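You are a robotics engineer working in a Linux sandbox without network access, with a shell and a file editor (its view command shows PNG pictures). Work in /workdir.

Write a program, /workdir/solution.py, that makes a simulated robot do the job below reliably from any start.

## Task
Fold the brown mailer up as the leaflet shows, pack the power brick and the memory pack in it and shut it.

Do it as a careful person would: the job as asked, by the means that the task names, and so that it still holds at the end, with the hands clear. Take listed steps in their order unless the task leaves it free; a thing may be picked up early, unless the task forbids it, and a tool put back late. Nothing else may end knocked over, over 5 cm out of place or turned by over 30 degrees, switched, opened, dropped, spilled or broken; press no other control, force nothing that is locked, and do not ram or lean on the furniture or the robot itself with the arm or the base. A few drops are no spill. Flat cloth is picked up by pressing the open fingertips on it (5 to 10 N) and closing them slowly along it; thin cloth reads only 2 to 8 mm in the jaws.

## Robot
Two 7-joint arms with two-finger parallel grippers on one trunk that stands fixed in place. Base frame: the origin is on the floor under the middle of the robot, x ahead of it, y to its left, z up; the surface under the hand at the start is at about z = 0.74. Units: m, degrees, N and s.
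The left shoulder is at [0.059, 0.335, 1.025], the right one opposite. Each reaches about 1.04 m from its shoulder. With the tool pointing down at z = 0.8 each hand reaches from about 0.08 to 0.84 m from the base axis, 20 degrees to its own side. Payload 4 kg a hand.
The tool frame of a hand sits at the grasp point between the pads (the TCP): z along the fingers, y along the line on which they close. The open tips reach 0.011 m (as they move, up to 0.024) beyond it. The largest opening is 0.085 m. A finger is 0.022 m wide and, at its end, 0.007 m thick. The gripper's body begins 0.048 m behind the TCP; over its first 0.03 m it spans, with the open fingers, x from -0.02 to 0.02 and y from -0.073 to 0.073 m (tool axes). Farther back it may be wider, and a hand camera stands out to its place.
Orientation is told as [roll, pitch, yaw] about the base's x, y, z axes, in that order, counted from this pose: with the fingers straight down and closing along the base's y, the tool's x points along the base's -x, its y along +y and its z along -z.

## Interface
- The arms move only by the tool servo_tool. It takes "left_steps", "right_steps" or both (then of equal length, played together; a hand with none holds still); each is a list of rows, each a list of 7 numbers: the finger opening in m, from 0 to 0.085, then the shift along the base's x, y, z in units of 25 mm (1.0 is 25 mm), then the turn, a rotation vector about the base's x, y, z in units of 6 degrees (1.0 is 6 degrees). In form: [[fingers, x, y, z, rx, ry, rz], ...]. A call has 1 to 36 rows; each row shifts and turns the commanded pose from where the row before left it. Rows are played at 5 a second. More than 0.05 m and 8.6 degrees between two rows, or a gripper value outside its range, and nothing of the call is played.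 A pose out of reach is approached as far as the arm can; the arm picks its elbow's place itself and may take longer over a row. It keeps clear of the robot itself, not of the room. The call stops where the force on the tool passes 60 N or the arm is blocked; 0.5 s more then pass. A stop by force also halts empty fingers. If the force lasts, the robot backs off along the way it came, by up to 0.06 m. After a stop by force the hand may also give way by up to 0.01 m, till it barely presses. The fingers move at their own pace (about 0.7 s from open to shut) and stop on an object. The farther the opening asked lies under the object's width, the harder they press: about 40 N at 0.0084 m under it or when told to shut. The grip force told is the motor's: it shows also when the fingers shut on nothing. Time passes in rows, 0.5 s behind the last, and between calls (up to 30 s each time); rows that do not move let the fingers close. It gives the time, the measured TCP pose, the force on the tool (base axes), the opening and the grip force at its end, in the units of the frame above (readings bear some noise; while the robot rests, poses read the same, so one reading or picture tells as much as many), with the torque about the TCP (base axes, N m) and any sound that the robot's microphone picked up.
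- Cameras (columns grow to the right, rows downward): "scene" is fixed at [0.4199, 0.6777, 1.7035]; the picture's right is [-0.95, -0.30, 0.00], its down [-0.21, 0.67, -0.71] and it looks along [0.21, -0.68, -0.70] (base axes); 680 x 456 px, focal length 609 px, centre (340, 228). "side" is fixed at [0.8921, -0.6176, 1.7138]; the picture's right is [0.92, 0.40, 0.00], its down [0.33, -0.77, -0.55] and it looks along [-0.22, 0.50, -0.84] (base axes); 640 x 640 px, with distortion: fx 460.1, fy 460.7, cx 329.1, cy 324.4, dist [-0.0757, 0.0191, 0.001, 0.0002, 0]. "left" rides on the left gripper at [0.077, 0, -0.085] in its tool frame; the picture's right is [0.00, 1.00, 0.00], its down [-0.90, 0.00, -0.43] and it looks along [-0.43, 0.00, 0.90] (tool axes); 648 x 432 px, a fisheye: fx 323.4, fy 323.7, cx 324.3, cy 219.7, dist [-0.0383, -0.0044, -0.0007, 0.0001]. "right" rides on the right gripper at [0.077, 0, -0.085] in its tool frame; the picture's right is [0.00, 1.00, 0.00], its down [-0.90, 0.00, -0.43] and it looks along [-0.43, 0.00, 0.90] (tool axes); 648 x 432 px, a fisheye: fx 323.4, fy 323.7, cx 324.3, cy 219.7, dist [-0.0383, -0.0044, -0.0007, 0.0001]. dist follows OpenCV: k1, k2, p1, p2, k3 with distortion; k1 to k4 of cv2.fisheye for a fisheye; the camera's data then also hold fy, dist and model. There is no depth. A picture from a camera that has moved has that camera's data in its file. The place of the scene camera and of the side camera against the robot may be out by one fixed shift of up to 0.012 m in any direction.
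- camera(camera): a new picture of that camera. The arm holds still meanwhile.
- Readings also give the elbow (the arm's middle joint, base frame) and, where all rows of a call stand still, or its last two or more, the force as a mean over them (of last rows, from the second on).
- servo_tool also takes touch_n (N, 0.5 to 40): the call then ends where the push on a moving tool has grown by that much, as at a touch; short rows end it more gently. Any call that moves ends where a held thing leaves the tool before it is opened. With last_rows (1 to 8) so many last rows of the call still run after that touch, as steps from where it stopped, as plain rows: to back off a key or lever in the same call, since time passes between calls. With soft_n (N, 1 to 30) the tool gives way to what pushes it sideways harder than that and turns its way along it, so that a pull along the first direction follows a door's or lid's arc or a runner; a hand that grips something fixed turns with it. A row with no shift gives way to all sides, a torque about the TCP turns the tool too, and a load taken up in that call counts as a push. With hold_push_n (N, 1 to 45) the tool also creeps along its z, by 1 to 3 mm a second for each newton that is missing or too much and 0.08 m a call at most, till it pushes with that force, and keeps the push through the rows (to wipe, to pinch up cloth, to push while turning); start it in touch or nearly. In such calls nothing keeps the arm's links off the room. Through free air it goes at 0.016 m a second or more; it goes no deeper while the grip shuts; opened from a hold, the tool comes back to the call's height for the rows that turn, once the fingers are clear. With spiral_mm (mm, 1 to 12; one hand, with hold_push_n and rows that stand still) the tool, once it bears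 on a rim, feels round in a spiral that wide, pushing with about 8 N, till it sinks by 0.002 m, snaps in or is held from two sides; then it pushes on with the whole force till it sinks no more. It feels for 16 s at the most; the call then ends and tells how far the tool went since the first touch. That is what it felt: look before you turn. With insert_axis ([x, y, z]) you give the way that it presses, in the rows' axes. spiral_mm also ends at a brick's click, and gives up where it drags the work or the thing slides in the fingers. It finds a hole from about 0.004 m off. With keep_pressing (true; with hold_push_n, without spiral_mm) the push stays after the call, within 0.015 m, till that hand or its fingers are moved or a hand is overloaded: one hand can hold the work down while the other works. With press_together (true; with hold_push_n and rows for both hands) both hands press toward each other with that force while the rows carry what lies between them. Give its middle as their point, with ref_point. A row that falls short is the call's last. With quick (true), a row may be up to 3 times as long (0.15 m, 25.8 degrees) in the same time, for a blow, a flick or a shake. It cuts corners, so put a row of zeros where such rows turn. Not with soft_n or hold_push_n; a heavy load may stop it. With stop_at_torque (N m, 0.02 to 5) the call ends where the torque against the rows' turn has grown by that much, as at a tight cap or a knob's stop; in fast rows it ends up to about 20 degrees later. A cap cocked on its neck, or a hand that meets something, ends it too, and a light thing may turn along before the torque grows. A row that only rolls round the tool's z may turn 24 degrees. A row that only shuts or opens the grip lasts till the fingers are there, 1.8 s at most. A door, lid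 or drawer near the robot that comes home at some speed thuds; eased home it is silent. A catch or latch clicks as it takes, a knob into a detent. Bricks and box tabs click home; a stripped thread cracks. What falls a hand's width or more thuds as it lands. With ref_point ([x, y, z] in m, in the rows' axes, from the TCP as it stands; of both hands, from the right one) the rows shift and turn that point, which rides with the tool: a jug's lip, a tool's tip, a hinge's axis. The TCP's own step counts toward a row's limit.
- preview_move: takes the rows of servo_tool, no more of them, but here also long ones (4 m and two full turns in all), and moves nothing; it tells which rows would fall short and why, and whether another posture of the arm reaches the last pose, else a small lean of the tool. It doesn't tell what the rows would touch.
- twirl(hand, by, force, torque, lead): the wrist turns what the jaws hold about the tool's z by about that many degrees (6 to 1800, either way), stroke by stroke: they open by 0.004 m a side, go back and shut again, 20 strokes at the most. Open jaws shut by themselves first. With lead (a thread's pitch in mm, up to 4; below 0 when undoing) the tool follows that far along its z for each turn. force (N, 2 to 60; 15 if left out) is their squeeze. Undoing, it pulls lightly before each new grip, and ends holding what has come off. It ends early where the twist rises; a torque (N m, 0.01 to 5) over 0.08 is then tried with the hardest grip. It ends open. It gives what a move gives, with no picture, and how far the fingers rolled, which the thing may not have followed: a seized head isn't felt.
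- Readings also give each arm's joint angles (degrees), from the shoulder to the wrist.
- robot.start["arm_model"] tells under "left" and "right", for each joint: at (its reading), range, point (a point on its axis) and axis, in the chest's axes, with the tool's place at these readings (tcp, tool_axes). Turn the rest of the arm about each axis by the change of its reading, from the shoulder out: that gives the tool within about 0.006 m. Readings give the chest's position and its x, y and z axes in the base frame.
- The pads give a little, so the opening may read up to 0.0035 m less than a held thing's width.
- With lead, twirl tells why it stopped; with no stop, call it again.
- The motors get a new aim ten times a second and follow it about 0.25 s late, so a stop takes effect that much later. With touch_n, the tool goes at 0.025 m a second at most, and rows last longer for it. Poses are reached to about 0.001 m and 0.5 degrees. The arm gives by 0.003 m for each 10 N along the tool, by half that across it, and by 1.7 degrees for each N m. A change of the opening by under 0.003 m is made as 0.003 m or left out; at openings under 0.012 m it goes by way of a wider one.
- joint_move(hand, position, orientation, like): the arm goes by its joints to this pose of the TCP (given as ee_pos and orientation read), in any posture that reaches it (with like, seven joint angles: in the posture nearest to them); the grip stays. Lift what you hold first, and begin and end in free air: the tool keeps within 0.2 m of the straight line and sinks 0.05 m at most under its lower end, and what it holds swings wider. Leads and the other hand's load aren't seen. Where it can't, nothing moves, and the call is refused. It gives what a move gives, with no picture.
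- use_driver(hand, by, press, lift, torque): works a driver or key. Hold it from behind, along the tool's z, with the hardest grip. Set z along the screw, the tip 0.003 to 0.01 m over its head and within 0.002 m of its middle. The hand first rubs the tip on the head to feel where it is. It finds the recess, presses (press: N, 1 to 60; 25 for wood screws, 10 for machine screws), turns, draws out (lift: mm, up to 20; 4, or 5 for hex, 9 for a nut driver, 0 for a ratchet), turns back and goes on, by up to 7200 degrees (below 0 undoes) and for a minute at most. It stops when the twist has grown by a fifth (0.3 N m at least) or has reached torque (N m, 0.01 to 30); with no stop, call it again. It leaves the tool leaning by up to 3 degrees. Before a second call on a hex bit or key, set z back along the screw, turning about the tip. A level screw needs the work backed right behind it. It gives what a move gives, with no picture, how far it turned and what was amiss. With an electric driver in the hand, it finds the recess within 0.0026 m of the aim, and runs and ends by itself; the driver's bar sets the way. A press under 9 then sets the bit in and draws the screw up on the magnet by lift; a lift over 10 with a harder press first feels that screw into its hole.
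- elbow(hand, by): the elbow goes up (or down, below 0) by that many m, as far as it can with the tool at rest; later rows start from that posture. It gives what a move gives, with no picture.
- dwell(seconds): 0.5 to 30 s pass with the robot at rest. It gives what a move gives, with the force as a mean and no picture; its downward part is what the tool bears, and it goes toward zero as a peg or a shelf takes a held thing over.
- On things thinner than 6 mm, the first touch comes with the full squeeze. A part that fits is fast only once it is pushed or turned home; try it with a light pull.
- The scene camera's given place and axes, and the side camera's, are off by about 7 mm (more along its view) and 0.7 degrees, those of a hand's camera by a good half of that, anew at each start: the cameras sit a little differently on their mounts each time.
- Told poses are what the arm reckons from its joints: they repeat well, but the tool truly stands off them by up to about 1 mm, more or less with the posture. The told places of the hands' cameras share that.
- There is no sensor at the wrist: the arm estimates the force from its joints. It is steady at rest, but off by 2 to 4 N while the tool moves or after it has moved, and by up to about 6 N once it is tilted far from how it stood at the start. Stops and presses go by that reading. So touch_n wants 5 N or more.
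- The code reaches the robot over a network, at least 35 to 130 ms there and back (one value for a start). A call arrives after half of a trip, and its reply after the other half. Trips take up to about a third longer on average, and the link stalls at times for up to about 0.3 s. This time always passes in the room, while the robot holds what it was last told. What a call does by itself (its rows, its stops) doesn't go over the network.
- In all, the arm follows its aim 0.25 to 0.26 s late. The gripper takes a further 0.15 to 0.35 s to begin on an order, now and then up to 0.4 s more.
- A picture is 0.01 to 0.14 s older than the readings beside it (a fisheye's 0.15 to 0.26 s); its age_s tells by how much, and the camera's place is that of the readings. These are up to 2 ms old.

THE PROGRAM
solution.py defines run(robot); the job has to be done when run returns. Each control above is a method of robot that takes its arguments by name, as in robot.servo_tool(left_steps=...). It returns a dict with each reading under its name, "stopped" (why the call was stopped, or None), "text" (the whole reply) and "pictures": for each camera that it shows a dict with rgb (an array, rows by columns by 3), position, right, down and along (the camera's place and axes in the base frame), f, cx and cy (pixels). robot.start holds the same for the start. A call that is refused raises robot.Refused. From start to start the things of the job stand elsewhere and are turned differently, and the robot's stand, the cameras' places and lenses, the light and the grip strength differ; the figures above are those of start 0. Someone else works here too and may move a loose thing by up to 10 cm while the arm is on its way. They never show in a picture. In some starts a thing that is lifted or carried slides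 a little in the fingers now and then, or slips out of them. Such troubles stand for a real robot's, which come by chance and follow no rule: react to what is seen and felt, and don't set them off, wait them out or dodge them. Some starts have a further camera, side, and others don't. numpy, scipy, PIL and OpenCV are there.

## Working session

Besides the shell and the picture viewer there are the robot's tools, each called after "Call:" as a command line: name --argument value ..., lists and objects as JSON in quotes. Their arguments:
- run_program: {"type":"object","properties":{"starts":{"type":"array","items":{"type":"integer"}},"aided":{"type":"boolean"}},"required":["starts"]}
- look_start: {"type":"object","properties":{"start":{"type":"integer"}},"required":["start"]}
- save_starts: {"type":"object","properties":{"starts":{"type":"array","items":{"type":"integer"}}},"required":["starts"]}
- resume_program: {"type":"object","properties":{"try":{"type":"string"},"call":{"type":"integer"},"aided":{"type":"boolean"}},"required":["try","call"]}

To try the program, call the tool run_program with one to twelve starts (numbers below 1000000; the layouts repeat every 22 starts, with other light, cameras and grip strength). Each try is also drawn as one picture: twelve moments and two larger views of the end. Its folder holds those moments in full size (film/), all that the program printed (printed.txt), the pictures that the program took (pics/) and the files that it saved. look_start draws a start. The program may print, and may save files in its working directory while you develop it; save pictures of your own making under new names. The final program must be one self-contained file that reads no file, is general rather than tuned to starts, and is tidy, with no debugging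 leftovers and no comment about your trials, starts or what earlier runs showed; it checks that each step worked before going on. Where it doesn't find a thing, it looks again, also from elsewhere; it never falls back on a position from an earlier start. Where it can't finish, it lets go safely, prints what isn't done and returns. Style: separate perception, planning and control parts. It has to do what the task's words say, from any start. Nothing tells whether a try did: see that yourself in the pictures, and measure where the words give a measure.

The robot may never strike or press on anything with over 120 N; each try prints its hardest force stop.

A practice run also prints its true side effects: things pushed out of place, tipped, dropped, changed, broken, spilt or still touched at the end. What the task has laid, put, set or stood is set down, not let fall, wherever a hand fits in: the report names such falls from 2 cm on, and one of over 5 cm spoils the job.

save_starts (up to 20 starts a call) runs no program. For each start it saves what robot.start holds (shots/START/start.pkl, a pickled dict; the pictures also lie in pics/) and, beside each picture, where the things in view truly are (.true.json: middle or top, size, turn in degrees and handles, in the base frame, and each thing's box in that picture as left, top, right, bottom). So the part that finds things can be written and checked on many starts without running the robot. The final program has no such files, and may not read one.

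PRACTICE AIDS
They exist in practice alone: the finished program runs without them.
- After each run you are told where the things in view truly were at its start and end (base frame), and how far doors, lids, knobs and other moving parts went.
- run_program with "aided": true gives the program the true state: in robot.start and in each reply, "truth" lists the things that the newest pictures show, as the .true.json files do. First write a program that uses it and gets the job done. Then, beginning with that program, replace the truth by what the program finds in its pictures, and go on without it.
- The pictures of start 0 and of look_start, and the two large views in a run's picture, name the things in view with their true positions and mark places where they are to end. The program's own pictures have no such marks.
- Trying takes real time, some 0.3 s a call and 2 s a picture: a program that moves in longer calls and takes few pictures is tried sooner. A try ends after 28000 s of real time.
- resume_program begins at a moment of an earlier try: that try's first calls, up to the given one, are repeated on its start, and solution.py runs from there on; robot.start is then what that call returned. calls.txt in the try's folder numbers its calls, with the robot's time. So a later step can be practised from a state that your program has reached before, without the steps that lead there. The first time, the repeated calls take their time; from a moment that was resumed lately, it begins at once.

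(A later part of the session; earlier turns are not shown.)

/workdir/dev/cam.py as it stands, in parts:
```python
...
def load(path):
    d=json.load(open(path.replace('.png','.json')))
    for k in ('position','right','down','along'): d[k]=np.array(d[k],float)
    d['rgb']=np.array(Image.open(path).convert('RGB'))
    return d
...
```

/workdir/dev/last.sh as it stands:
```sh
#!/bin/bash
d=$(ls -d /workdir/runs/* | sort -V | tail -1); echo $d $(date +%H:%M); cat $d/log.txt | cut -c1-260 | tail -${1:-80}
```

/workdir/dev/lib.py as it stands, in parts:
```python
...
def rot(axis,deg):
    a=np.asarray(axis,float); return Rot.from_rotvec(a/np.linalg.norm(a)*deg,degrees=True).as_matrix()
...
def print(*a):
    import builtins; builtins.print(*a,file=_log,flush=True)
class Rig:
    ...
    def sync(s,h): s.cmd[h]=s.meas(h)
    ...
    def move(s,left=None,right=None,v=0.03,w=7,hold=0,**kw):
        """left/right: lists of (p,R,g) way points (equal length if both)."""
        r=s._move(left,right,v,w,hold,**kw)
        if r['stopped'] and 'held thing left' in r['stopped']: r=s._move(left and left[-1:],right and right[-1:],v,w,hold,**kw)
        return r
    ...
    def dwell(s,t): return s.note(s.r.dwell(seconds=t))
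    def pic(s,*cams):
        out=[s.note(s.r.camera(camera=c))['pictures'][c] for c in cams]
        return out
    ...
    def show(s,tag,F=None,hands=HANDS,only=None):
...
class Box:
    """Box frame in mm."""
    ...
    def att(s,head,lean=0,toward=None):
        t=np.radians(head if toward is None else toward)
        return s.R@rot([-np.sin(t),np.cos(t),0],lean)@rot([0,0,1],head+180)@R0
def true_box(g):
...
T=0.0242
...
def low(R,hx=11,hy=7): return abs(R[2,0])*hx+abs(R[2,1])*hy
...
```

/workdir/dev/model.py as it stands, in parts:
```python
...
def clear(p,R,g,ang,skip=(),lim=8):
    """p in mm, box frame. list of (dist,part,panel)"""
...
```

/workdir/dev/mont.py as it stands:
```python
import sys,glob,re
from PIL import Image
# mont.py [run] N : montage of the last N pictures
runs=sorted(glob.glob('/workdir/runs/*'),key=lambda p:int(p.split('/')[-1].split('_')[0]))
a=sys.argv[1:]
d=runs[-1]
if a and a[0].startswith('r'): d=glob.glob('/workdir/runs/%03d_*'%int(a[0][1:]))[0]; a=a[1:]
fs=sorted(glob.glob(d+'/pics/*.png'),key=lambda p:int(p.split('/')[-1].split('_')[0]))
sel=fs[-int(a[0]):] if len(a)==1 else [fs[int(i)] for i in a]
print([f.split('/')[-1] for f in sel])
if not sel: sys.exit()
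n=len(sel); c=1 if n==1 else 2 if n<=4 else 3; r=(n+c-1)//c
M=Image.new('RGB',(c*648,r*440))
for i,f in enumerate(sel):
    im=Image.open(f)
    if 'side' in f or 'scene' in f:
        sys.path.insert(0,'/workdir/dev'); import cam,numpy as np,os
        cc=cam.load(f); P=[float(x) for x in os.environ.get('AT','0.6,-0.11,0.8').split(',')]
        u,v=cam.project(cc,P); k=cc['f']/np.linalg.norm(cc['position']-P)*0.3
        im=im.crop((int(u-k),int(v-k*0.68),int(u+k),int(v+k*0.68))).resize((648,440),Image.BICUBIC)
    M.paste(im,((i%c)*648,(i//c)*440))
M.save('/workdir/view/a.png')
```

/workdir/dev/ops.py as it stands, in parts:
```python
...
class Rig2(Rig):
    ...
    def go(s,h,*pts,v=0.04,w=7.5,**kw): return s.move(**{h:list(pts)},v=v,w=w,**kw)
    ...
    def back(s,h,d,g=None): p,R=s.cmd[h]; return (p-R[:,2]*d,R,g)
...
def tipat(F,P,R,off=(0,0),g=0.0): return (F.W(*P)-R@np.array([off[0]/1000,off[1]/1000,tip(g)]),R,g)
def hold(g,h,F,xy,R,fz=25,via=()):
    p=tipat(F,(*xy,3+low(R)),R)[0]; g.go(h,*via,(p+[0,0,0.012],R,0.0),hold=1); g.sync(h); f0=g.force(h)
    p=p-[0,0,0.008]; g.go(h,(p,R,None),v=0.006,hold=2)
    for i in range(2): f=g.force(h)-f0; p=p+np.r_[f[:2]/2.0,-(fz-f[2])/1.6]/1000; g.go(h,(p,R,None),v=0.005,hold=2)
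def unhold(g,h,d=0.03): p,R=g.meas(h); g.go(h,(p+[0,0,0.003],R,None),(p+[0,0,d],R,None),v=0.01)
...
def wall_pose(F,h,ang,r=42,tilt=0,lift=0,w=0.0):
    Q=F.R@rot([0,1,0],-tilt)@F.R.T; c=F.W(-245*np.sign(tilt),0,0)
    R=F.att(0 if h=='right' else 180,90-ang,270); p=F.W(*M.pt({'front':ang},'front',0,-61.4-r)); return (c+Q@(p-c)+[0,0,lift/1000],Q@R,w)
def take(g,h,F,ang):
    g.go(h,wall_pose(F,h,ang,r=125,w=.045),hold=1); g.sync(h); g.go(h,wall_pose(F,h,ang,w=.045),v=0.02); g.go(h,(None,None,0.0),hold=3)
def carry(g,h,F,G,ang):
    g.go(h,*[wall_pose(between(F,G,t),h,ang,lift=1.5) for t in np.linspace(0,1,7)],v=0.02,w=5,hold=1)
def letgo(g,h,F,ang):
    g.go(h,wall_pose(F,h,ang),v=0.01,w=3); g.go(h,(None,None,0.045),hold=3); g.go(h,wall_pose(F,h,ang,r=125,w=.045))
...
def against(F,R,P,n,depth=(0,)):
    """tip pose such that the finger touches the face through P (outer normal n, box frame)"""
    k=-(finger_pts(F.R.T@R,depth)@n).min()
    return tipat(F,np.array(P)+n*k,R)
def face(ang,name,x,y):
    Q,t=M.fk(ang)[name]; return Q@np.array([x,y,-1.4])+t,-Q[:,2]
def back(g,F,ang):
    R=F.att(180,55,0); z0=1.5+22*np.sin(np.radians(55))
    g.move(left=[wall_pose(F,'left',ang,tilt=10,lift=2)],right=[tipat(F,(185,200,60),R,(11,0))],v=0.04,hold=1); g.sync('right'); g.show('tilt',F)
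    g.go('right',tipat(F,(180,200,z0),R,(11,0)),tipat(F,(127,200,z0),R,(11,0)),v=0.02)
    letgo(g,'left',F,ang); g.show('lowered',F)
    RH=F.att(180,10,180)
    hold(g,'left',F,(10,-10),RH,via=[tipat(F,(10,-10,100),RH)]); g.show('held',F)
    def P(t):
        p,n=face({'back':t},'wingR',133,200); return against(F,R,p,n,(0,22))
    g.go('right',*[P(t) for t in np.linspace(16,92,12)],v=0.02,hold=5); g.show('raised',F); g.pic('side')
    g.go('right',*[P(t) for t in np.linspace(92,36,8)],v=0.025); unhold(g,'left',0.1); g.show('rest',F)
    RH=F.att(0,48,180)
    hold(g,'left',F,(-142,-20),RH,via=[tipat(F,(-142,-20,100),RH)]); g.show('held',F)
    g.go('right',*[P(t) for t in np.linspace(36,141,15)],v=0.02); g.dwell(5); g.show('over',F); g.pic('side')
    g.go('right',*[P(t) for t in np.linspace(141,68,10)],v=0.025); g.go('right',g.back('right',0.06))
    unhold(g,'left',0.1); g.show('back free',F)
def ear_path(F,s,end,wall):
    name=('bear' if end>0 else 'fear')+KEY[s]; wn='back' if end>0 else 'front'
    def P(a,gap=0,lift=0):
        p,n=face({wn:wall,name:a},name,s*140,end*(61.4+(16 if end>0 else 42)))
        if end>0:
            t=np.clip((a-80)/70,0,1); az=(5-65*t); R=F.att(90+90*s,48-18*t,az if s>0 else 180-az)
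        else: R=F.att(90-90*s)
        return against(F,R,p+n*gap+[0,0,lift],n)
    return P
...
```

```bash
cd /workdir; cat runs/022_start0/log.txt; cat runs/021_start0/log.txt; grep -n "def back" -A22 runs/022_start0/*.py | head -5; AT=0.62,0.05,0.8 python dev/mont.py r22 3
```

```text
[1] 79s tilt: L(40.3,371.3,64.4) f(0,1,0) g0 R(-18.0,-70.0,105.9) f(-2,-1,-0) g3 M(-5,0,59;0,16) FW=72
[6] 86s lowered: L(39.7,313.8,24.8) f(1,1,1) g0 R(2.1,-87.7,123.7) f(-1,1,-0) g45 M(2,0,5;0,3) BW=2 FW=78 lid=2
  hold right [-1.1 -1.8 25. ] [ -3.4  -1.8 -12.8]
[10] 94s held: L(39.4,314.1,25.1) f(1,1,1) g0 R(-159.1,-20.0,26.2) f(-2,-1,27) g0 M(2,-2,2;0,0) BW=5 FW=78 lid=4
[11] 100s raised: L(-59.5,125.2,229.0) f(1,1,0) g0 R(-159.1,-20.0,26.1) f(-2,-0,26) g0 M(2,-2,5;0,2) BW=74 FW=78 LOW=2 lid=9 TF=3
[13] 104s slid: L(-59.4,95.3,58.5) f(2,3,2) g0 R(-159.1,-20.0,26.1) f(-2,0,26) g0 M(2,-2,2;0,0) BW=81 FW=78
[16] 112s over: L(-59.1,50.7,45.4) f(0,7,9) g0 R(-159.1,-20.1,26.1) f(-1,0,26) g0 M(2,-2,1;0,0) BW=138 FW=78 LBE=-6 RBE=-6
[21] 119s back free: L(-58.7,195.6,94.3) f(-0,-1,0) g0 R(-158.7,-19.8,125.4) f(-1,-0,0) g0 M(2,-2,2;0,0) BW=77 FW=78
[2] 81s 18 20: R(1.0,-83.2,57.4) f(1,1,-1) g3 M(1,-1,17;0,3) FW=57
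     {'back wall': 11, 'left inner wall': 15, 'tuck flap': 3}
[3] 83s 25 20: R(1.4,-87.9,54.8) f(-1,1,1) g3 M(2,-1,17;0,3) FW=50
     {'back wall': 12, 'left inner wall': 16, 'tuck flap': 3}
[4] 84s 30 20: R(0.9,-91.1,51.7) f(-1,2,1) g3 M(1,-1,17;0,3) FW=45
     {'back wall': 12, 'left inner wall': 16, 'tuck flap': 3}
[5] 86s 30 40: R(1.4,-91.0,71.9) f(1,1,0) g3 M(2,-1,34;0,6) FW=42
     {'back wall': 24, 'left inner wall': 33, 'tuck flap': 5}
[6] 88s 35 40: R(1.0,-93.6,69.3) f(-1,3,0) g3 M(1,-1,34;0,6) FW=37
     {'back wall': 24, 'left inner wall': 34, 'tuck flap': 5}
[7] 89s 40 40: R(1.3,-96.2,67.2) f(-2,0,0) g3 M(1,-1,35;0,5) FW=33
     {'back wall': 26, 'left inner wall': 34, 'tuck flap': 9}
[8] 91s 40 20: R(0.6,-96.0,46.8) f(-0,0,4) g3 M(1,-1,18;0,3) FW=35
     {'back wall': 13, 'left inner wall': 17, 'tuck flap': 3}
[9] 95s 0 0: R(0.9,-70.9,43.6) f(-0,1,3) g3 M(1,0,1;0,0) FW=78
     {'back wall': 1, 'left inner wall': 2, 'tuck flap': 1}
['062_scene.png', '063_side.png', '068_scene.png']
```

View /workdir/view/a.png

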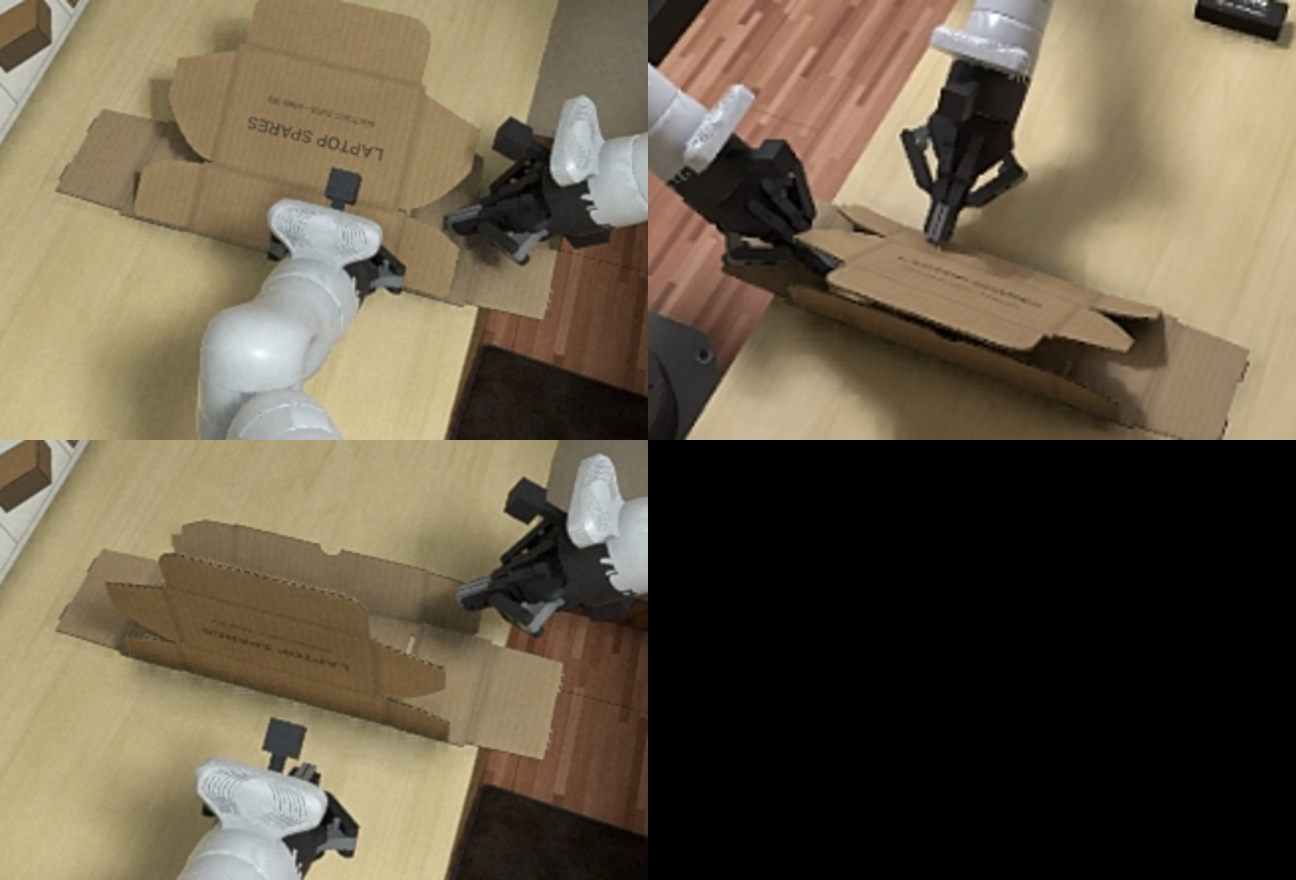

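```bash
cd /workdir; python - <<'EOF'
s=open('dev/ops.py').read()
a=s.index("def back(g,F,ang):"); b=s.index("def ear_path")
s=s[:a]+'''def back(g,F,ang):
    R=F.att(160,55,-20); z0=1.5+22*np.sin(np.radians(55))
    g.move(left=[wall_pose(F,'left',ang,tilt=10,lift=2)],right=[tipat(F,(130,255,60),R,(11,0))],v=0.04,hold=1); g.sync('right'); g.show('tilt',F)
    g.go('right',tipat(F,(120,258,z0),R,(11,0)),tipat(F,(66,277,z0),R,(11,0)),v=0.02)
    letgo(g,'left',F,ang); g.show('lowered',F)
    RH=F.att(180,10,180)
    hold(g,'left',F,(10,-10),RH,via=[tipat(F,(10,-10,100),RH)]); g.show('held',F)
    def P(t):
        p,n=face({'back':t},'flap',70,277); return against(F,R,p,n,(0,18))
    g.go('right',*[P(t) for t in np.linspace(10,92,12)],v=0.03,hold=5); g.show('raised',F); g.pic('side')
    g.go('right',*[P(t) for t in np.linspace(92,40,8)],v=0.035); unhold(g,'left',0.1); g.show('rest',F)
    RH=F.att(0,48,180)
    hold(g,'left',F,(-142,-20),RH,via=[tipat(F,(-142,-20,100),RH)]); g.show('held',F)
    g.go('right',*[P(t) for t in np.linspace(40,146,15)],v=0.03); g.dwell(5); g.show('over',F); g.pic('side')
    g.go('right',*[P(t) for t in np.linspace(146,68,10)],v=0.035); g.go('right',g.back('right',0.06))
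    unhold(g,'left',0.1); g.show('back free',F)
'''+s[b:]
open('dev/ops.py','w').write(s)
EOF
cat > /tmp/t.py <<'EOF'
import sys; sys.path.insert(0,'/workdir/dev')
from ops import *; from builtins import print
F=Box(0,0,0,0)
def chk(w,ang,skip=(),lim=8): return M.clear(w[0]*1000,w[1],w[2]*1000,ang,skip,lim)
R=F.att(160,55,-20)
for t in (10,16,40,70,92,120,136,146):
    p,n=face({'back':t},'flap',70,277); w=against(F,R,p,n,(0,18)); print(t,chk(w,{'back':t,'front':78}),np.round(w[0]*1000))
EOF
python /tmp/t.py; sed -n 24,32p runs/023_start0/calls.txt
cat > solution.py <<'EOF'
import sys; sys.path.insert(0,'/workdir/dev')
from ops import *
from lib import print
def run(robot):
    g=Rig2(robot); g.g['left']=0.0; G=Box(0.545,0.04,-90); ang=77.8
    back(g,G,ang)
EOF
```

```text
10 [(-5, 'pad', 'flap'), (-3, 'link', 'wingR'), (5, 'dist2', 'lid')] [ 89. 271.  31.]
16 [(-5, 'pad', 'flap'), (1, 'link', 'wingR'), (7, 'dist2', 'lid')] [ 89. 268.  53.]
40 [(-5, 'pad', 'flap')] [ 89. 234. 137.]
70 [(-4, 'pad', 'flap')] [ 89. 144. 212.]
92 [(0, 'dist', 'flap')] [ 89.  62. 231.]
120 [(0, 'pad', 'flap')] [ 89. -42. 209.]
136 [(1, 'pad', 'flap')] [ 89. -91. 175.]
146 [(0, 'pad', 'flap')] [  89. -116.  147.]
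24 60.2 s camera
25 63.1 s servo_tool
26 64.5 s servo_tool
27 66.1 s servo_tool
28 68.4 s servo_tool
29 70.6 s servo_tool
30 74.6 s servo_tool
31 76.6 s servo_tool
32 78.2 s servo_tool
```

```bash
cd /workdir; sed -i "s/R=F.att(160,55,-20)/R=F.att(166,55,-14)/; s/(130,255,60)/(130,266,60)/; s/(120,258,z0)/(120,268,z0)/; s/(66,277,z0)/(66,280,z0)/; s/'flap',70,277); return against(F,R,p,n,(0,18))/'flap',70,280); return against(F,R,p,n,(0,24))/" dev/ops.py
```

```text
(no output)
```

Call:
resume_program --try "023_start0" --call 29 --aided true

```text
start 0: the program crashed; ended at 80 s after 4 calls; force stops 0; side effects: none; picture: runs/024_start0/film.png
truly, at the start (base frame, m): brown mailer middle [0.594, -0.115, 0.741], turned -87.0 degrees; power brick middle [0.768, 0.203, 0.752], turned 158.0 degrees; brown mailer inside top [0.598, -0.114, 0.743], turned -87.0 degrees; memory pack middle [0.815, -0.488, 0.749], turned 138.0 degrees; brown mailer right inner wall middle [0.604, -0.326, 0.741], turned to 0.0 degrees (shut 90.0, open 0.0); brown mailer right wall top middle [0.602, -0.289, 0.741], turned to 0.0 degrees (shut 90.0, open 0.0); brown mailer right front ear middle [0.506, -0.246, 0.741], turned to -0.0 degrees (shut 90.0, open 0.0); brown mailer right outer wall middle [0.6, -0.252, 0.741], turned to 0.0 degrees (shut 90.0, open 0.0); brown mailer right back ear middle [0.694, -0.238, 0.741], turned to 0.0 degrees (shut 90.0, open 0.0); brown mailer front wall middle [0.499, -0.119, 0.741], turned to 0.0 degrees (shut 90.0, open 0.0); brown mailer right lid wing middle [0.789, -0.223, 0.741], turned to 0.0 degrees (shut 90.0, open 0.0)
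truly, at the end (base frame, m): brown mailer middle [0.543, 0.055, 0.742], turned -84.0 degrees; power brick middle [0.761, 0.471, 0.752], turned -180.0 degrees; brown mailer inside top [0.547, 0.056, 0.743], turned -84.0 degrees; memory pack middle [0.815, -0.488, 0.749], turned 138.0 degrees; brown mailer front wall middle [0.475, 0.048, 0.774], turned to 77.9 degrees (shut 90.0, open 0.0); brown mailer right lid wing middle [0.745, -0.041, 0.745], turned to 8.3 degrees (shut 90.0, open 0.0); brown mailer right front ear middle [0.489, -0.079, 0.773], turned to -0.6 degrees (shut 90.0, open 0.0); brown mailer left front ear middle [0.461, 0.175, 0.773], turned to -0.6 degrees (shut 90.0, open 0.0); brown mailer tuck flap middle [0.821, 0.085, 0.742], turned to -0.0 degrees (shut 90.0, open 0.0); brown mailer lid middle [0.732, 0.076, 0.742], turned to 0.1 degrees (shut 90.0, open 0.0); brown mailer right outer wall middle [0.558, -0.081, 0.742], turned to 0.0 degrees (shut 90.0, open 0.0); brown mailer left outer wall middle [0.529, 0.192, 0.742], turned to 0.1 degrees (shut 90.0, open 0.0); brown mailer right back ear middle [0.651, -0.061, 0.742], turned to 0.0 degrees (shut 90.0, open 0.0); brown mailer back wall middle [0.638, 0.066, 0.742], turned to -0.1 degrees (shut 90.0, open 0.0); brown mailer right wall top middle [0.562, -0.118, 0.742], turned to 0.2 degrees (shut 90.0, open 0.0); brown mailer left wall top middle [0.525, 0.229, 0.742], turned to 1.1 degrees (shut 90.0, open 0.0)
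truly, parts that move: brown mailer right inner wall turns from 90 (shut) to 0 (open) degrees: 0 at the start, 0 to 0 on the way, 0 at the end; brown mailer right wall top turns from 90 (shut) to 0 (open) degrees: 0 at the start, 0 to 0.2 on the way, 0.2 at the end; brown mailer right front ear turns from 90 (shut) to 0 (open) degrees: -0 at the start, -0.6 to -0 on the way, -0.6 at the end; brown mailer right outer wall turns from 90 (shut) to 0 (open) degrees: 0 at the start, 0 to 0 on the way, 0 at the end; brown mailer right back ear turns from 90 (shut) to 0 (open) degrees: 0 at the start, 0 to 0 on the way, 0 at the end; brown mailer front wall turns from 90 (shut) to 0 (open) degrees: 0 at the start, 0 to 79.7 on the way, 77.9 at the end; brown mailer right lid wing turns from 90 (shut) to 0 (open) degrees: 0 at the start, 0 to 26.8 on the way, 8.3 at the end; brown mailer back wall turns from 90 (shut) to 0 (open) degrees: 0 at the start, -0.1 to 2.8 on the way, -0.1 at the end
Traceback (most recent call last):
  File "solution.py", line 6, in run
    back(g,G,ang)
    ~~~~^^^^^^^^^
  File "/workdir/dev/ops.py", line 92, in back
    letgo(g,'left',F,ang); g.show('lowered',F)
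    ~~~~~^^^^^^^^^^^^^^^^
  File "/workdir/dev/ops.py", line 78, in letgo
    g.go(h,wall_pose(F,h,ang),v=0.01,w=3); g.go(h,(None,None,0.045),hold=3); g.go(h,wall_pose(F,h,ang,r=125,w=.045))
                                           ~~~~^^^^^^^^^^^^^^^^^^^^^^^^^^^^
  File "/workdir/dev/ops.py", line 41, in go
    def go(s,h,*pts,v=0.04,w=7.5,**kw): return s.move(**{h:list(pts)},v=v,w=w,**kw)
                                               ~~~~~~^^^^^^^^^^^^^^^^^^^^^^^^^^^^^^
  File "/workdir/dev/lib.py", line 63, in move
    r=s._move(left,right,v,w,hold,**kw)
  File "/workdir/dev/ops.py", line 34, in _move
    if short and s.strict: raise RuntimeError('short')
                           ^^^^^^^^^^^^^^^^^^^^^^^^^^^
RuntimeError: short
```

```bash
cd /workdir; dev/last.sh; AT=0.6,0.04,0.8 python dev/mont.py 2
```

```text
/workdir/runs/024_start0 01:26
[1] 74s tilt: L(-10.2,-70.5,86.3) f(1,-0,-1) g3 R(155.3,260.3,64.6) f(-2,0,0) g0 M(-4,-1,41;-90,11) FW=73 LOW=2
   !  left hand out of reach, approached as far as the arm can: row 1 (row 1: the arm can't take that pose from this posture; short by 0.0 m and 3.0 degrees)
[]
```

```bash
cd /workdir; python - <<'EOF'
import pickle,numpy as np
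s=pickle.load(open('shots/0/start.pkl','rb'))
for h in ('left','right'):
    m=s['arm_model'][h]
    for k in m: print(h,k,np.round(m[k],3).tolist())
EOF
cat runs/024_start0/printed.txt | tail -30 | cut -c1-200; ls runs/024_start0/film
```

```text
left at [-13.07, 25.02, 31.06, 81.82, -12.91, 76.71, -135.3]
left range [[-175.0, 175.0], [-126.0, 126.0], [-175.0, 175.0], [2.0, 145.0], [-175.0, 175.0], [-117.0, 117.0], [-175.0, 175.0]]
left point [[0.06, 0.33, -0.128], [0.059, 0.335, 0.0], [0.144, 0.362, 0.191], [0.235, 0.377, 0.38], [0.383, 0.515, 0.331], [0.456, 0.588, 0.306], [0.456, 0.588, 0.139]]
left axis [[0.0, 0.0, -1.0], [-0.226, 0.974, 0.0], [0.412, 0.096, 0.906], [-0.649, 0.729, 0.218], [0.692, 0.685, -0.23], [-0.704, 0.711, 0.001], [-0.0, 0.001, -1.0]]
Traceback (most recent call last):
  File "solution.py", line 6, in run
    back(g,G,ang)
    ~~~~^^^^^^^^^
  File "/workdir/dev/ops.py", line 92, in back
    letgo(g,'left',F,ang); g.show('lowered',F)
    ~~~~~^^^^^^^^^^^^^^^^
  File "/workdir/dev/ops.py", line 78, in letgo
    g.go(h,wall_pose(F,h,ang),v=0.01,w=3); g.go(h,(None,None,0.045),hold=3); g.go(h,wall_pose(F,h,ang,r=125,w=.045))
                                           ~~~~^^^^^^^^^^^^^^^^^^^^^^^^^^^^
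  File "/workdir/dev/ops.py", line 41, in go
    def go(s,h,*pts,v=0.04,w=7.5,**kw): return s.move(**{h:list(pts)},v=v,w=w,**kw)
                                               ~~~~~~^^^^^^^^^^^^^^^^^^^^^^^^^^^^^^
  File "/workdir/dev/lib.py", line 63, in move
    r=s._move(left,right,v,w,hold,**kw)
  File "/workdir/dev/ops.py", line 34, in _move
    if short and s.strict: raise RuntimeError('short')
                           ^^^^^^^^^^^^^^^^^^^^^^^^^^^
RuntimeError: short
00_57s.png
01_57s.png
02_63s.png
03_63s.png
04_68s.png
05_68s.png
06_74s.png
07_74s.png
08_80s.png
09_80s.png
10_80s.png
11_80s.pngTraceback (most recent call last):
  File "<stdin>", line 5, in <module>
    return _wrapfunc(a, 'round', decimals=decimals, out=out)
    return _wrapit(obj, method, *args, **kwds)
    result = getattr(arr, method)(*args, **kwds)
numpy._core._exceptions._UFuncOutputCastingError: Cannot cast ufunc 'multiply' output from dtype('float64') to dtype('bool') with casting rule 'same_kind'
```

View /workdir/runs/024_start0/film.png

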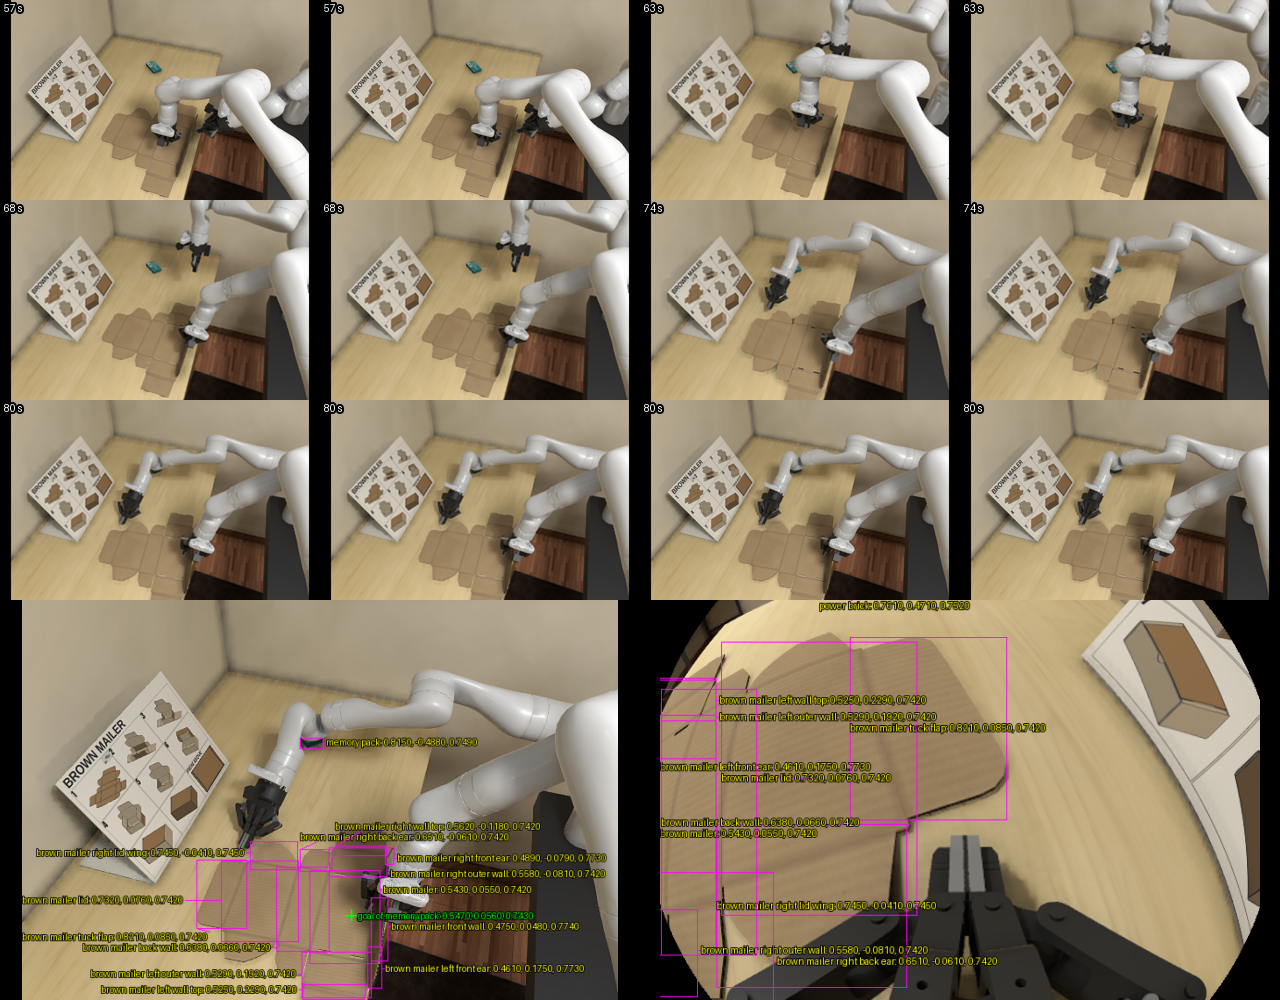

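```bash
cd /workdir; cat > /tmp/t.py <<'EOF'
import sys; sys.path.insert(0,'/workdir/dev')
from ops import *; from builtins import print
F=Box(0,0,0,0)
def chk(w,ang,skip=(),lim=8): return M.clear(w[0]*1000,w[1],w[2]*1000,ang,skip,lim)
def rolled(w,roll,pitch):
    p,R,g=w; Q=rot([0,1,0],-roll); c=np.array([-.245,0,0]); p=Q.T@(p-c-[0,0,.002])+c; R=Q.T@R
    Q=rot([1,0,0],pitch); c=np.array([0,-.0614,0]); return (Q.T@(p-c)+c,Q.T@R,g)
for lean,az in ((42,-20),(45,-15),(42,-10)):
  R=F.att(90+az,lean,az); print('--',lean,az)
  for X in (110,90,80,74,70):
    w=tipat(F,(X,280,1.5+low(R)),R); print(X,[x for x in chk(rolled(w,10,-4.5),{'front':73}) if x[2]!='table'],[x for x in chk(w,{}) if x[2]=='table'])
  for t in (6,10,16,40,70,92,120,136,146):
    p,n=face({'back':t},'flap',72,280); w=against(F,R,p,n,(0,18)); print(t,chk(w,{'back':t,'front':78}),np.round(w[0]*1000))
EOF
python /tmp/t.py
```

```text
-- 42 -20
110 [] []
90 [(5, 'dist', 'flap')] []
80 [(-3, 'dist', 'flap')] []
74 [(-6, 'dist', 'flap'), (8, 'link', 'lid')] []
70 [(-7, 'dist', 'flap'), (5, 'link', 'lid')] []
6 [(-5, 'pad', 'flap')] [ 87. 275.  22.]
10 [(-5, 'pad', 'flap')] [ 87. 275.  36.]
16 [(-5, 'pad', 'flap')] [ 87. 272.  58.]
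40 [(-4, 'pad', 'flap')] [ 87. 238. 142.]
70 [(-5, 'pad', 'flap')] [ 87. 149. 218.]
92 [(0, 'pad', 'flap')] [ 87.  66. 238.]
120 [(1, 'pad', 'flap')] [ 87. -41. 216.]
136 [(1, 'pad', 'flap')] [ 87. -92. 181.]
146 [(1, 'pad', 'flap')] [  87. -119.  152.]
-- 45 -15
110 [] []
90 [(8, 'dist', 'flap')] []
80 [(-1, 'dist', 'flap')] []
74 [(-5, 'dist', 'flap')] []
70 [(-7, 'dist', 'flap'), (8, 'base', 'wingR'), (8, 'link', 'lid')] []
6 [(-5, 'pad', 'flap'), (6, 'link1', 'table')] [ 89. 276.  21.]
10 [(-5, 'pad', 'flap')] [ 89. 276.  36.]
16 [(-5, 'pad', 'flap')] [ 89. 273.  58.]
40 [(-4, 'pad', 'flap')] [ 89. 239. 141.]
70 [(-3, 'pad', 'flap')] [ 89. 150. 217.]
92 [(0, 'pad', 'flap')] [ 89.  66. 238.]
120 [(1, 'pad', 'flap')] [ 89. -40. 215.]
136 [(1, 'pad', 'flap')] [ 89. -91. 180.]
146 [(1, 'pad', 'flap')] [  89. -117.  151.]
-- 42 -10
110 [] []
90 [(8, 'dist', 'flap')] []
80 [(-1, 'dist', 'flap')] []
74 [(-5, 'dist', 'flap')] []
70 [(-7, 'dist', 'flap')] []
6 [(-5, 'pad', 'flap')] [ 88. 278.  22.]
10 [(-5, 'pad', 'flap')] [ 88. 278.  36.]
16 [(-5, 'pad', 'flap')] [ 88. 275.  58.]
40 [(-5, 'pad', 'flap')] [ 88. 241. 142.]
70 [(-3, 'pad', 'flap')] [ 88. 151. 218.]
92 [(0, 'pad', 'flap')] [ 88.  66. 238.]
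120 [(1, 'pad', 'flap')] [ 88. -39. 216.]
136 [(1, 'pad', 'flap')] [ 88. -90. 181.]
146 [(2, 'pad', 'flap')] [  88. -116.  151.]
```

```bash
cd /workdir; python - <<'EOF'
s=open('dev/ops.py').read()
a=s.index("    R=F.att(166,55,-14)"); b=s.index("    letgo(g,'left',F,ang); g.show('lowered'")
s=s[:a]+'''    R=F.att(72,44,-18); z0=1.5+low(R)
    g.move(left=[wall_pose(F,'left',ang,tilt=13,lift=2)],right=[tipat(F,(125,265,70),R)],v=0.04,hold=1); g.sync('right'); g.show('tilt',F)
    g.go('right',tipat(F,(112,268,z0),R),tipat(F,(72,280,z0),R),v=0.02); g.pic('right')
'''+s[b:]
s=s.replace("'flap',70,280); return against(F,R,p,n,(0,24))","'flap',72,280); return against(F,R,p,n,(0,22))").replace("np.linspace(10,92,12)","np.linspace(6,92,12)")
s=s.replace("if short and s.strict: raise RuntimeError('short')","if short: print('   joints',r['left_joint angles'],r['right_joint angles'])\n            if short and s.strict: raise RuntimeError('short')")
open('dev/ops.py','w').write(s)
EOF
```

```text
(no output)
```

Call:
resume_program --try "023_start0" --call 29 --aided true

```text
start 0: the program ran to its end; ended at 127 s after 24 calls; force stops 0; side effects: none; picture: runs/025_start0/film.png
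truly, at the start (base frame, m): brown mailer middle [0.594, -0.115, 0.741], turned -87.0 degrees; power brick middle [0.768, 0.203, 0.752], turned 158.0 degrees; brown mailer inside top [0.598, -0.114, 0.743], turned -87.0 degrees; memory pack middle [0.815, -0.488, 0.749], turned 138.0 degrees; brown mailer right inner wall middle [0.604, -0.326, 0.741], turned to 0.0 degrees (shut 90.0, open 0.0); brown mailer right wall top middle [0.602, -0.289, 0.741], turned to 0.0 degrees (shut 90.0, open 0.0); brown mailer right front ear middle [0.506, -0.246, 0.741], turned to -0.0 degrees (shut 90.0, open 0.0); brown mailer right outer wall middle [0.6, -0.252, 0.741], turned to 0.0 degrees (shut 90.0, open 0.0); brown mailer right back ear middle [0.694, -0.238, 0.741], turned to 0.0 degrees (shut 90.0, open 0.0); brown mailer front wall middle [0.499, -0.119, 0.741], turned to 0.0 degrees (shut 90.0, open 0.0); brown mailer right lid wing middle [0.789, -0.223, 0.741], turned to 0.0 degrees (shut 90.0, open 0.0)
truly, at the end (base frame, m): brown mailer middle [0.543, 0.046, 0.742], turned -86.0 degrees; power brick middle [0.761, 0.471, 0.752], turned -180.0 degrees; brown mailer inside top [0.547, 0.046, 0.743], turned -86.0 degrees; memory pack middle [0.815, -0.488, 0.749], turned 138.0 degrees; brown mailer left front ear middle [0.466, 0.169, 0.773], turned to -0.5 degrees (shut 90.0, open 0.0); brown mailer left outer wall middle [0.533, 0.183, 0.741], turned to -0.0 degrees (shut 90.0, open 0.0); brown mailer left wall top middle [0.531, 0.221, 0.742], turned to 1.1 degrees (shut 90.0, open 0.0); brown mailer left inner wall middle [0.529, 0.257, 0.743], turned to 1.1 degrees (shut 90.0, open 0.0); brown mailer left back ear middle [0.628, 0.18, 0.742], turned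 to 0.1 degrees (shut 90.0, open 0.0); brown mailer front wall middle [0.474, 0.041, 0.774], turned to 77.8 degrees (shut 90.0, open 0.0); brown mailer back wall middle [0.638, 0.053, 0.742], turned to 0.0 degrees (shut 90.0, open 0.0); brown mailer left lid wing middle [0.724, 0.176, 0.742], turned to 1.2 degrees (shut 90.0, open 0.0); brown mailer right back ear middle [0.645, -0.075, 0.742], turned to 0.0 degrees (shut 90.0, open 0.0); brown mailer right lid wing middle [0.74, -0.058, 0.742], turned to 0.1 degrees (shut 90.0, open 0.0); brown mailer lid middle [0.732, 0.059, 0.742], turned to -0.0 degrees (shut 90.0, open 0.0); brown mailer right outer wall middle [0.552, -0.091, 0.741], turned to -0.0 degrees (shut 90.0, open 0.0)
truly, parts that move: brown mailer right inner wall turns from 90 (shut) to 0 (open) degrees: 0 at the start, 0 to 0 on the way, 0 at the end; brown mailer right wall top turns from 90 (shut) to 0 (open) degrees: 0 at the start, 0 to 0.2 on the way, 0.2 at the end; brown mailer right front ear turns from 90 (shut) to 0 (open) degrees: -0 at the start, -0.6 to -0 on the way, -0.6 at the end; brown mailer right outer wall turns from 90 (shut) to 0 (open) degrees: 0 at the start, 0 to 0.2 on the way, -0 at the end; brown mailer right back ear turns from 90 (shut) to 0 (open) degrees: 0 at the start, 0 to 0 on the way, 0 at the end; brown mailer front wall turns from 90 (shut) to 0 (open) degrees: 0 at the start, 0 to 82.4 on the way, 77.8 at the end; brown mailer right lid wing turns from 90 (shut) to 0 (open) degrees: 0 at the start, 0 to 0.1 on the way, 0.1 at the end; brown mailer left front ear turns from 90 (shut) to 0 (open) degrees: -0.6 at the start, -0.6 to -0.5 on the way, -0.5 at the end
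```

```bash
cd /workdir; dev/last.sh; AT=0.6,0.04,0.8 python dev/mont.py 3
```

```text
/workdir/runs/025_start0 01:31
[1] 73s tilt: L(-16.1,-70.4,98.6) f(-0,-1,-1) g3 R(140.9,259.2,86.4) f(-2,-1,-0) g0 M(-7,-1,53;-90,14) FW=72 LOW=2
[6] 80s lowered: L(-0.8,-88.3,124.0) f(3,-0,-1) g45 R(87.7,274.8,24.3) f(-1,2,0) g0 M(-6,-3,2;-86,0) FW=78
[10] 87s held: L(6.3,-9.8,27.7) f(-1,-1,25) g0 R(87.7,274.9,25.0) f(-1,-1,0) g0 M(-6,-2,1;-86,0) FW=78
[11] 92s raised: L(6.3,-9.7,27.7) f(-1,-1,25) g0 R(87.4,66.5,238.2) f(-2,1,2) g0 M(-6,-2,1;-86,0) FW=78
[14] 98s rest: L(6.8,-9.8,127.7) f(-0,-0,1) g0 R(87.9,241.3,139.6) f(-1,-0,3) g0 M(-6,-3,1;-86,0) FW=78
[18] 108s held: L(-160.6,-19.6,26.1) f(1,1,23) g0 R(88.0,241.0,139.9) f(-2,0,2) g0 M(-6,-2,1;-86,0) FW=78
[20] 119s over: L(-160.6,-19.6,26.1) f(1,1,23) g0 R(87.8,-118.1,151.7) f(-0,1,2) g0 M(-6,-2,1;-86,0) FW=78
[24] 127s back free: L(-161.1,-19.2,125.4) f(1,0,-0) g0 R(126.5,146.9,256.2) f(-2,-1,0) g0 M(-6,-2,2;-86,0) FW=78
['047_right.png', '059_side.png', '071_side.png']
```

```bash
cd /workdir; python - <<'EOF'
s=open('dev/ops.py').read()
a=s.index("def back(g,F,ang):"); b=s.index("def ear_path")
s=s[:a]+'''def back(g,F,ang):
    R=F.att(270,55,90); z0=1.5+22*np.sin(np.radians(55))
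    g.move(right=[wall_pose(F,'right',ang,tilt=15,lift=2)],left=[tipat(F,(40,345,60),R,(11,0))],v=0.04,hold=1); g.sync('left'); g.show('tilt',F)
    g.go('left',tipat(F,(40,340,z0),R,(11,0)),tipat(F,(40,289,z0),R,(11,0)),v=0.02)
    letgo(g,'right',F,ang); g.show('lowered',F)
    RH=F.att(0,48,180)
    hold(g,'right',F,(-142,-20),RH,via=[tipat(F,(-142,-20,100),RH)]); g.show('held',F)
    def P(t):
        p,n=face({'back':t},'flap',np.interp(t,(5,50),(40,-40)),np.interp(t,(5,50),(289,275))); return against(F,R,p,n,(0,np.interp(t,(5,50),(26,36))))
    g.go('left',*[P(t) for t in np.linspace(8,146,20)],v=0.03); g.dwell(5); g.show('over',F); g.pic('side')
    g.go('left',*[P(t) for t in np.linspace(146,68,10)],v=0.035); g.go('left',g.back('left',0.06))
    unhold(g,'right',0.1); g.show('back free',F)
'''+s[b:]
open('dev/ops.py','w').write(s)
EOF
cat > solution.py <<'EOF'
import sys; sys.path.insert(0,'/workdir/dev')
from ops import *
from lib import print
def run(robot):
    g=Rig2(robot); g.g['right']=0.0; F=Box(0.645,0.0,0); ang=78; I=Box(0,0,0)
    back(g,F,ang); F=true_box(g)
    g.go('left',(np.array([0.5,0.42,1.0]),I.att(0),0.0))
    take(g,'right',F,ang); G=Box(0.55,0.04,-90); carry(g,'right',F,G,ang); letgo(g,'right',G,ang); g.show('carried',G)
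    g.go('right',(np.array([0.5,-0.25,0.95]),I.att(0),0.0)); g.pic('side','scene'); g.show('x',G)
EOF
```

```text
(no output)
```

Call:
resume_program --try "020_start0" --call 28 --aided true

```text
start 0: the program ran to its end; ended at 136 s after 26 calls; force stops 0; side effects: none; picture: runs/026_start0/film.png
truly, at the start (base frame, m): brown mailer middle [0.594, -0.115, 0.741], turned -87.0 degrees; power brick middle [0.768, 0.203, 0.752], turned 158.0 degrees; brown mailer inside top [0.598, -0.114, 0.743], turned -87.0 degrees; memory pack middle [0.815, -0.488, 0.749], turned 138.0 degrees; brown mailer right inner wall middle [0.604, -0.326, 0.741], turned to 0.0 degrees (shut 90.0, open 0.0); brown mailer right wall top middle [0.602, -0.289, 0.741], turned to 0.0 degrees (shut 90.0, open 0.0); brown mailer right front ear middle [0.506, -0.246, 0.741], turned to -0.0 degrees (shut 90.0, open 0.0); brown mailer right outer wall middle [0.6, -0.252, 0.741], turned to 0.0 degrees (shut 90.0, open 0.0); brown mailer right back ear middle [0.694, -0.238, 0.741], turned to 0.0 degrees (shut 90.0, open 0.0); brown mailer front wall middle [0.499, -0.119, 0.741], turned to 0.0 degrees (shut 90.0, open 0.0); brown mailer right lid wing middle [0.789, -0.223, 0.741], turned to 0.0 degrees (shut 90.0, open 0.0)
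truly, at the end (base frame, m): brown mailer middle [0.55, 0.04, 0.741], turned -90.0 degrees; power brick middle [0.761, 0.471, 0.752], turned -180.0 degrees; brown mailer inside top [0.554, 0.04, 0.743], turned -90.0 degrees; memory pack middle [0.815, -0.488, 0.749], turned 138.0 degrees; brown mailer right inner wall middle [0.551, -0.171, 0.742], turned to 0.0 degrees (shut 90.0, open 0.0); brown mailer right front ear middle [0.482, -0.087, 0.773], turned to -0.6 degrees (shut 90.0, open 0.0); brown mailer right wall top middle [0.551, -0.134, 0.742], turned to 0.2 degrees (shut 90.0, open 0.0); brown mailer right lid wing middle [0.65, -0.077, 0.864], turned to 0.1 degrees (shut 90.0, open 0.0); brown mailer right outer wall middle [0.55, -0.097, 0.742], turned to 0.1 degrees (shut 90.0, open 0.0); brown mailer right back ear middle [0.622, -0.087, 0.773], turned to -1.1 degrees (shut 90.0, open 0.0); brown mailer left inner wall middle [0.549, 0.252, 0.742], turned to -0.0 degrees (shut 90.0, open 0.0); brown mailer left lid wing middle [0.649, 0.158, 0.864], turned to 1.1 degrees (shut 90.0, open 0.0); brown mailer left wall top middle [0.549, 0.215, 0.742], turned to 0.8 degrees (shut 90.0, open 0.0); brown mailer lid middle [0.649, 0.041, 0.864], turned to 0.9 degrees (shut 90.0, open 0.0); brown mailer tuck flap middle [0.674, 0.041, 0.95], turned to 1.4 degrees (shut 90.0, open 0.0); brown mailer front wall middle [0.481, 0.04, 0.774], turned to 77.8 degrees (shut 90.0, open 0.0)
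truly, parts that move: brown mailer right inner wall turns from 90 (shut) to 0 (open) degrees: 0 at the start, 0 to 0 on the way, 0 at the end; brown mailer right wall top turns from 90 (shut) to 0 (open) degrees: 0 at the start, 0 to 0.2 on the way, 0.2 at the end; brown mailer right front ear turns from 90 (shut) to 0 (open) degrees: -0 at the start, -0.6 to -0 on the way, -0.6 at the end; brown mailer right outer wall turns from 90 (shut) to 0 (open) degrees: 0 at the start, 0 to 0.3 on the way, 0.1 at the end; brown mailer right back ear turns from 90 (shut) to 0 (open) degrees: 0 at the start, -1.1 to 0.1 on the way, -1.1 at the end; brown mailer front wall turns from 90 (shut) to 0 (open) degrees: 0 at the start, 0 to 81.1 on the way, 77.8 at the end; brown mailer right lid wing turns from 90 (shut) to 0 (open) degrees: 0 at the start, 0 to 0.1 on the way, 0.1 at the end; brown mailer left front ear turns from 90 (shut) to 0 (open) degrees: -0.6 at the start, -0.6 to -0.6 on the way, -0.6 at the end
```

```bash
cd /workdir; dev/last.sh; AT=0.6,0.04,0.8 python dev/mont.py 3; tail -3 $(ls -d runs/* | sort -V | tail -1)/calls.txt
```

```text
/workdir/runs/026_start0 01:35
[1] 79s tilt: L(40.2,370.9,64.4) f(0,1,1) g0 R(-17.9,-70.1,105.6) f(-1,0,0) g3 M(-5,0,59;0,16) FW=72
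[5] 86s lowered: L(39.5,315.4,24.9) f(1,-0,0) g0 R(1.6,-87.9,123.1) f(-0,1,-1) g45 M(2,-1,5;0,3) BW=2 FW=78 lid=2
[9] 93s held: L(39.2,315.4,25.2) f(2,-1,0) g0 R(-158.8,-20.2,26.4) f(-3,-0,25) g0 M(2,-2,2;0,0) BW=4 FW=78 lid=4
[11] 104s over: L(-41.6,-92.8,140.7) f(0,-0,2) g0 R(-158.7,-20.2,26.4) f(-3,-0,25) g0 M(2,-2,2;0,0) BW=137 FW=78 LBE=-4 lid=12 TF=2
[15] 112s back free: L(-40.3,219.2,244.4) f(0,0,1) g0 R(-158.7,-21.3,126.0) f(-1,1,0) g0 M(2,-3,1;0,0) BW=76 FW=78
[23] 132s carried: L(-379.1,-50.0,261.5) f(2,0,0) g0 R(-0.6,-87.6,124.2) f(-1,-0,-0) g45 M(0,0,1;-90,0) BW=72 FW=78
[26] 136s x: L(-378.9,-50.0,261.6) f(2,0,1) g0 R(290.0,-50.0,209.9) f(-3,0,1) g0 M(0,0,1;-90,0) FW=78
['057_side.png', '074_side.png', '075_scene.png']
52 135.7 s servo_tool
53 135.8 s camera
54 135.9 s camera
```

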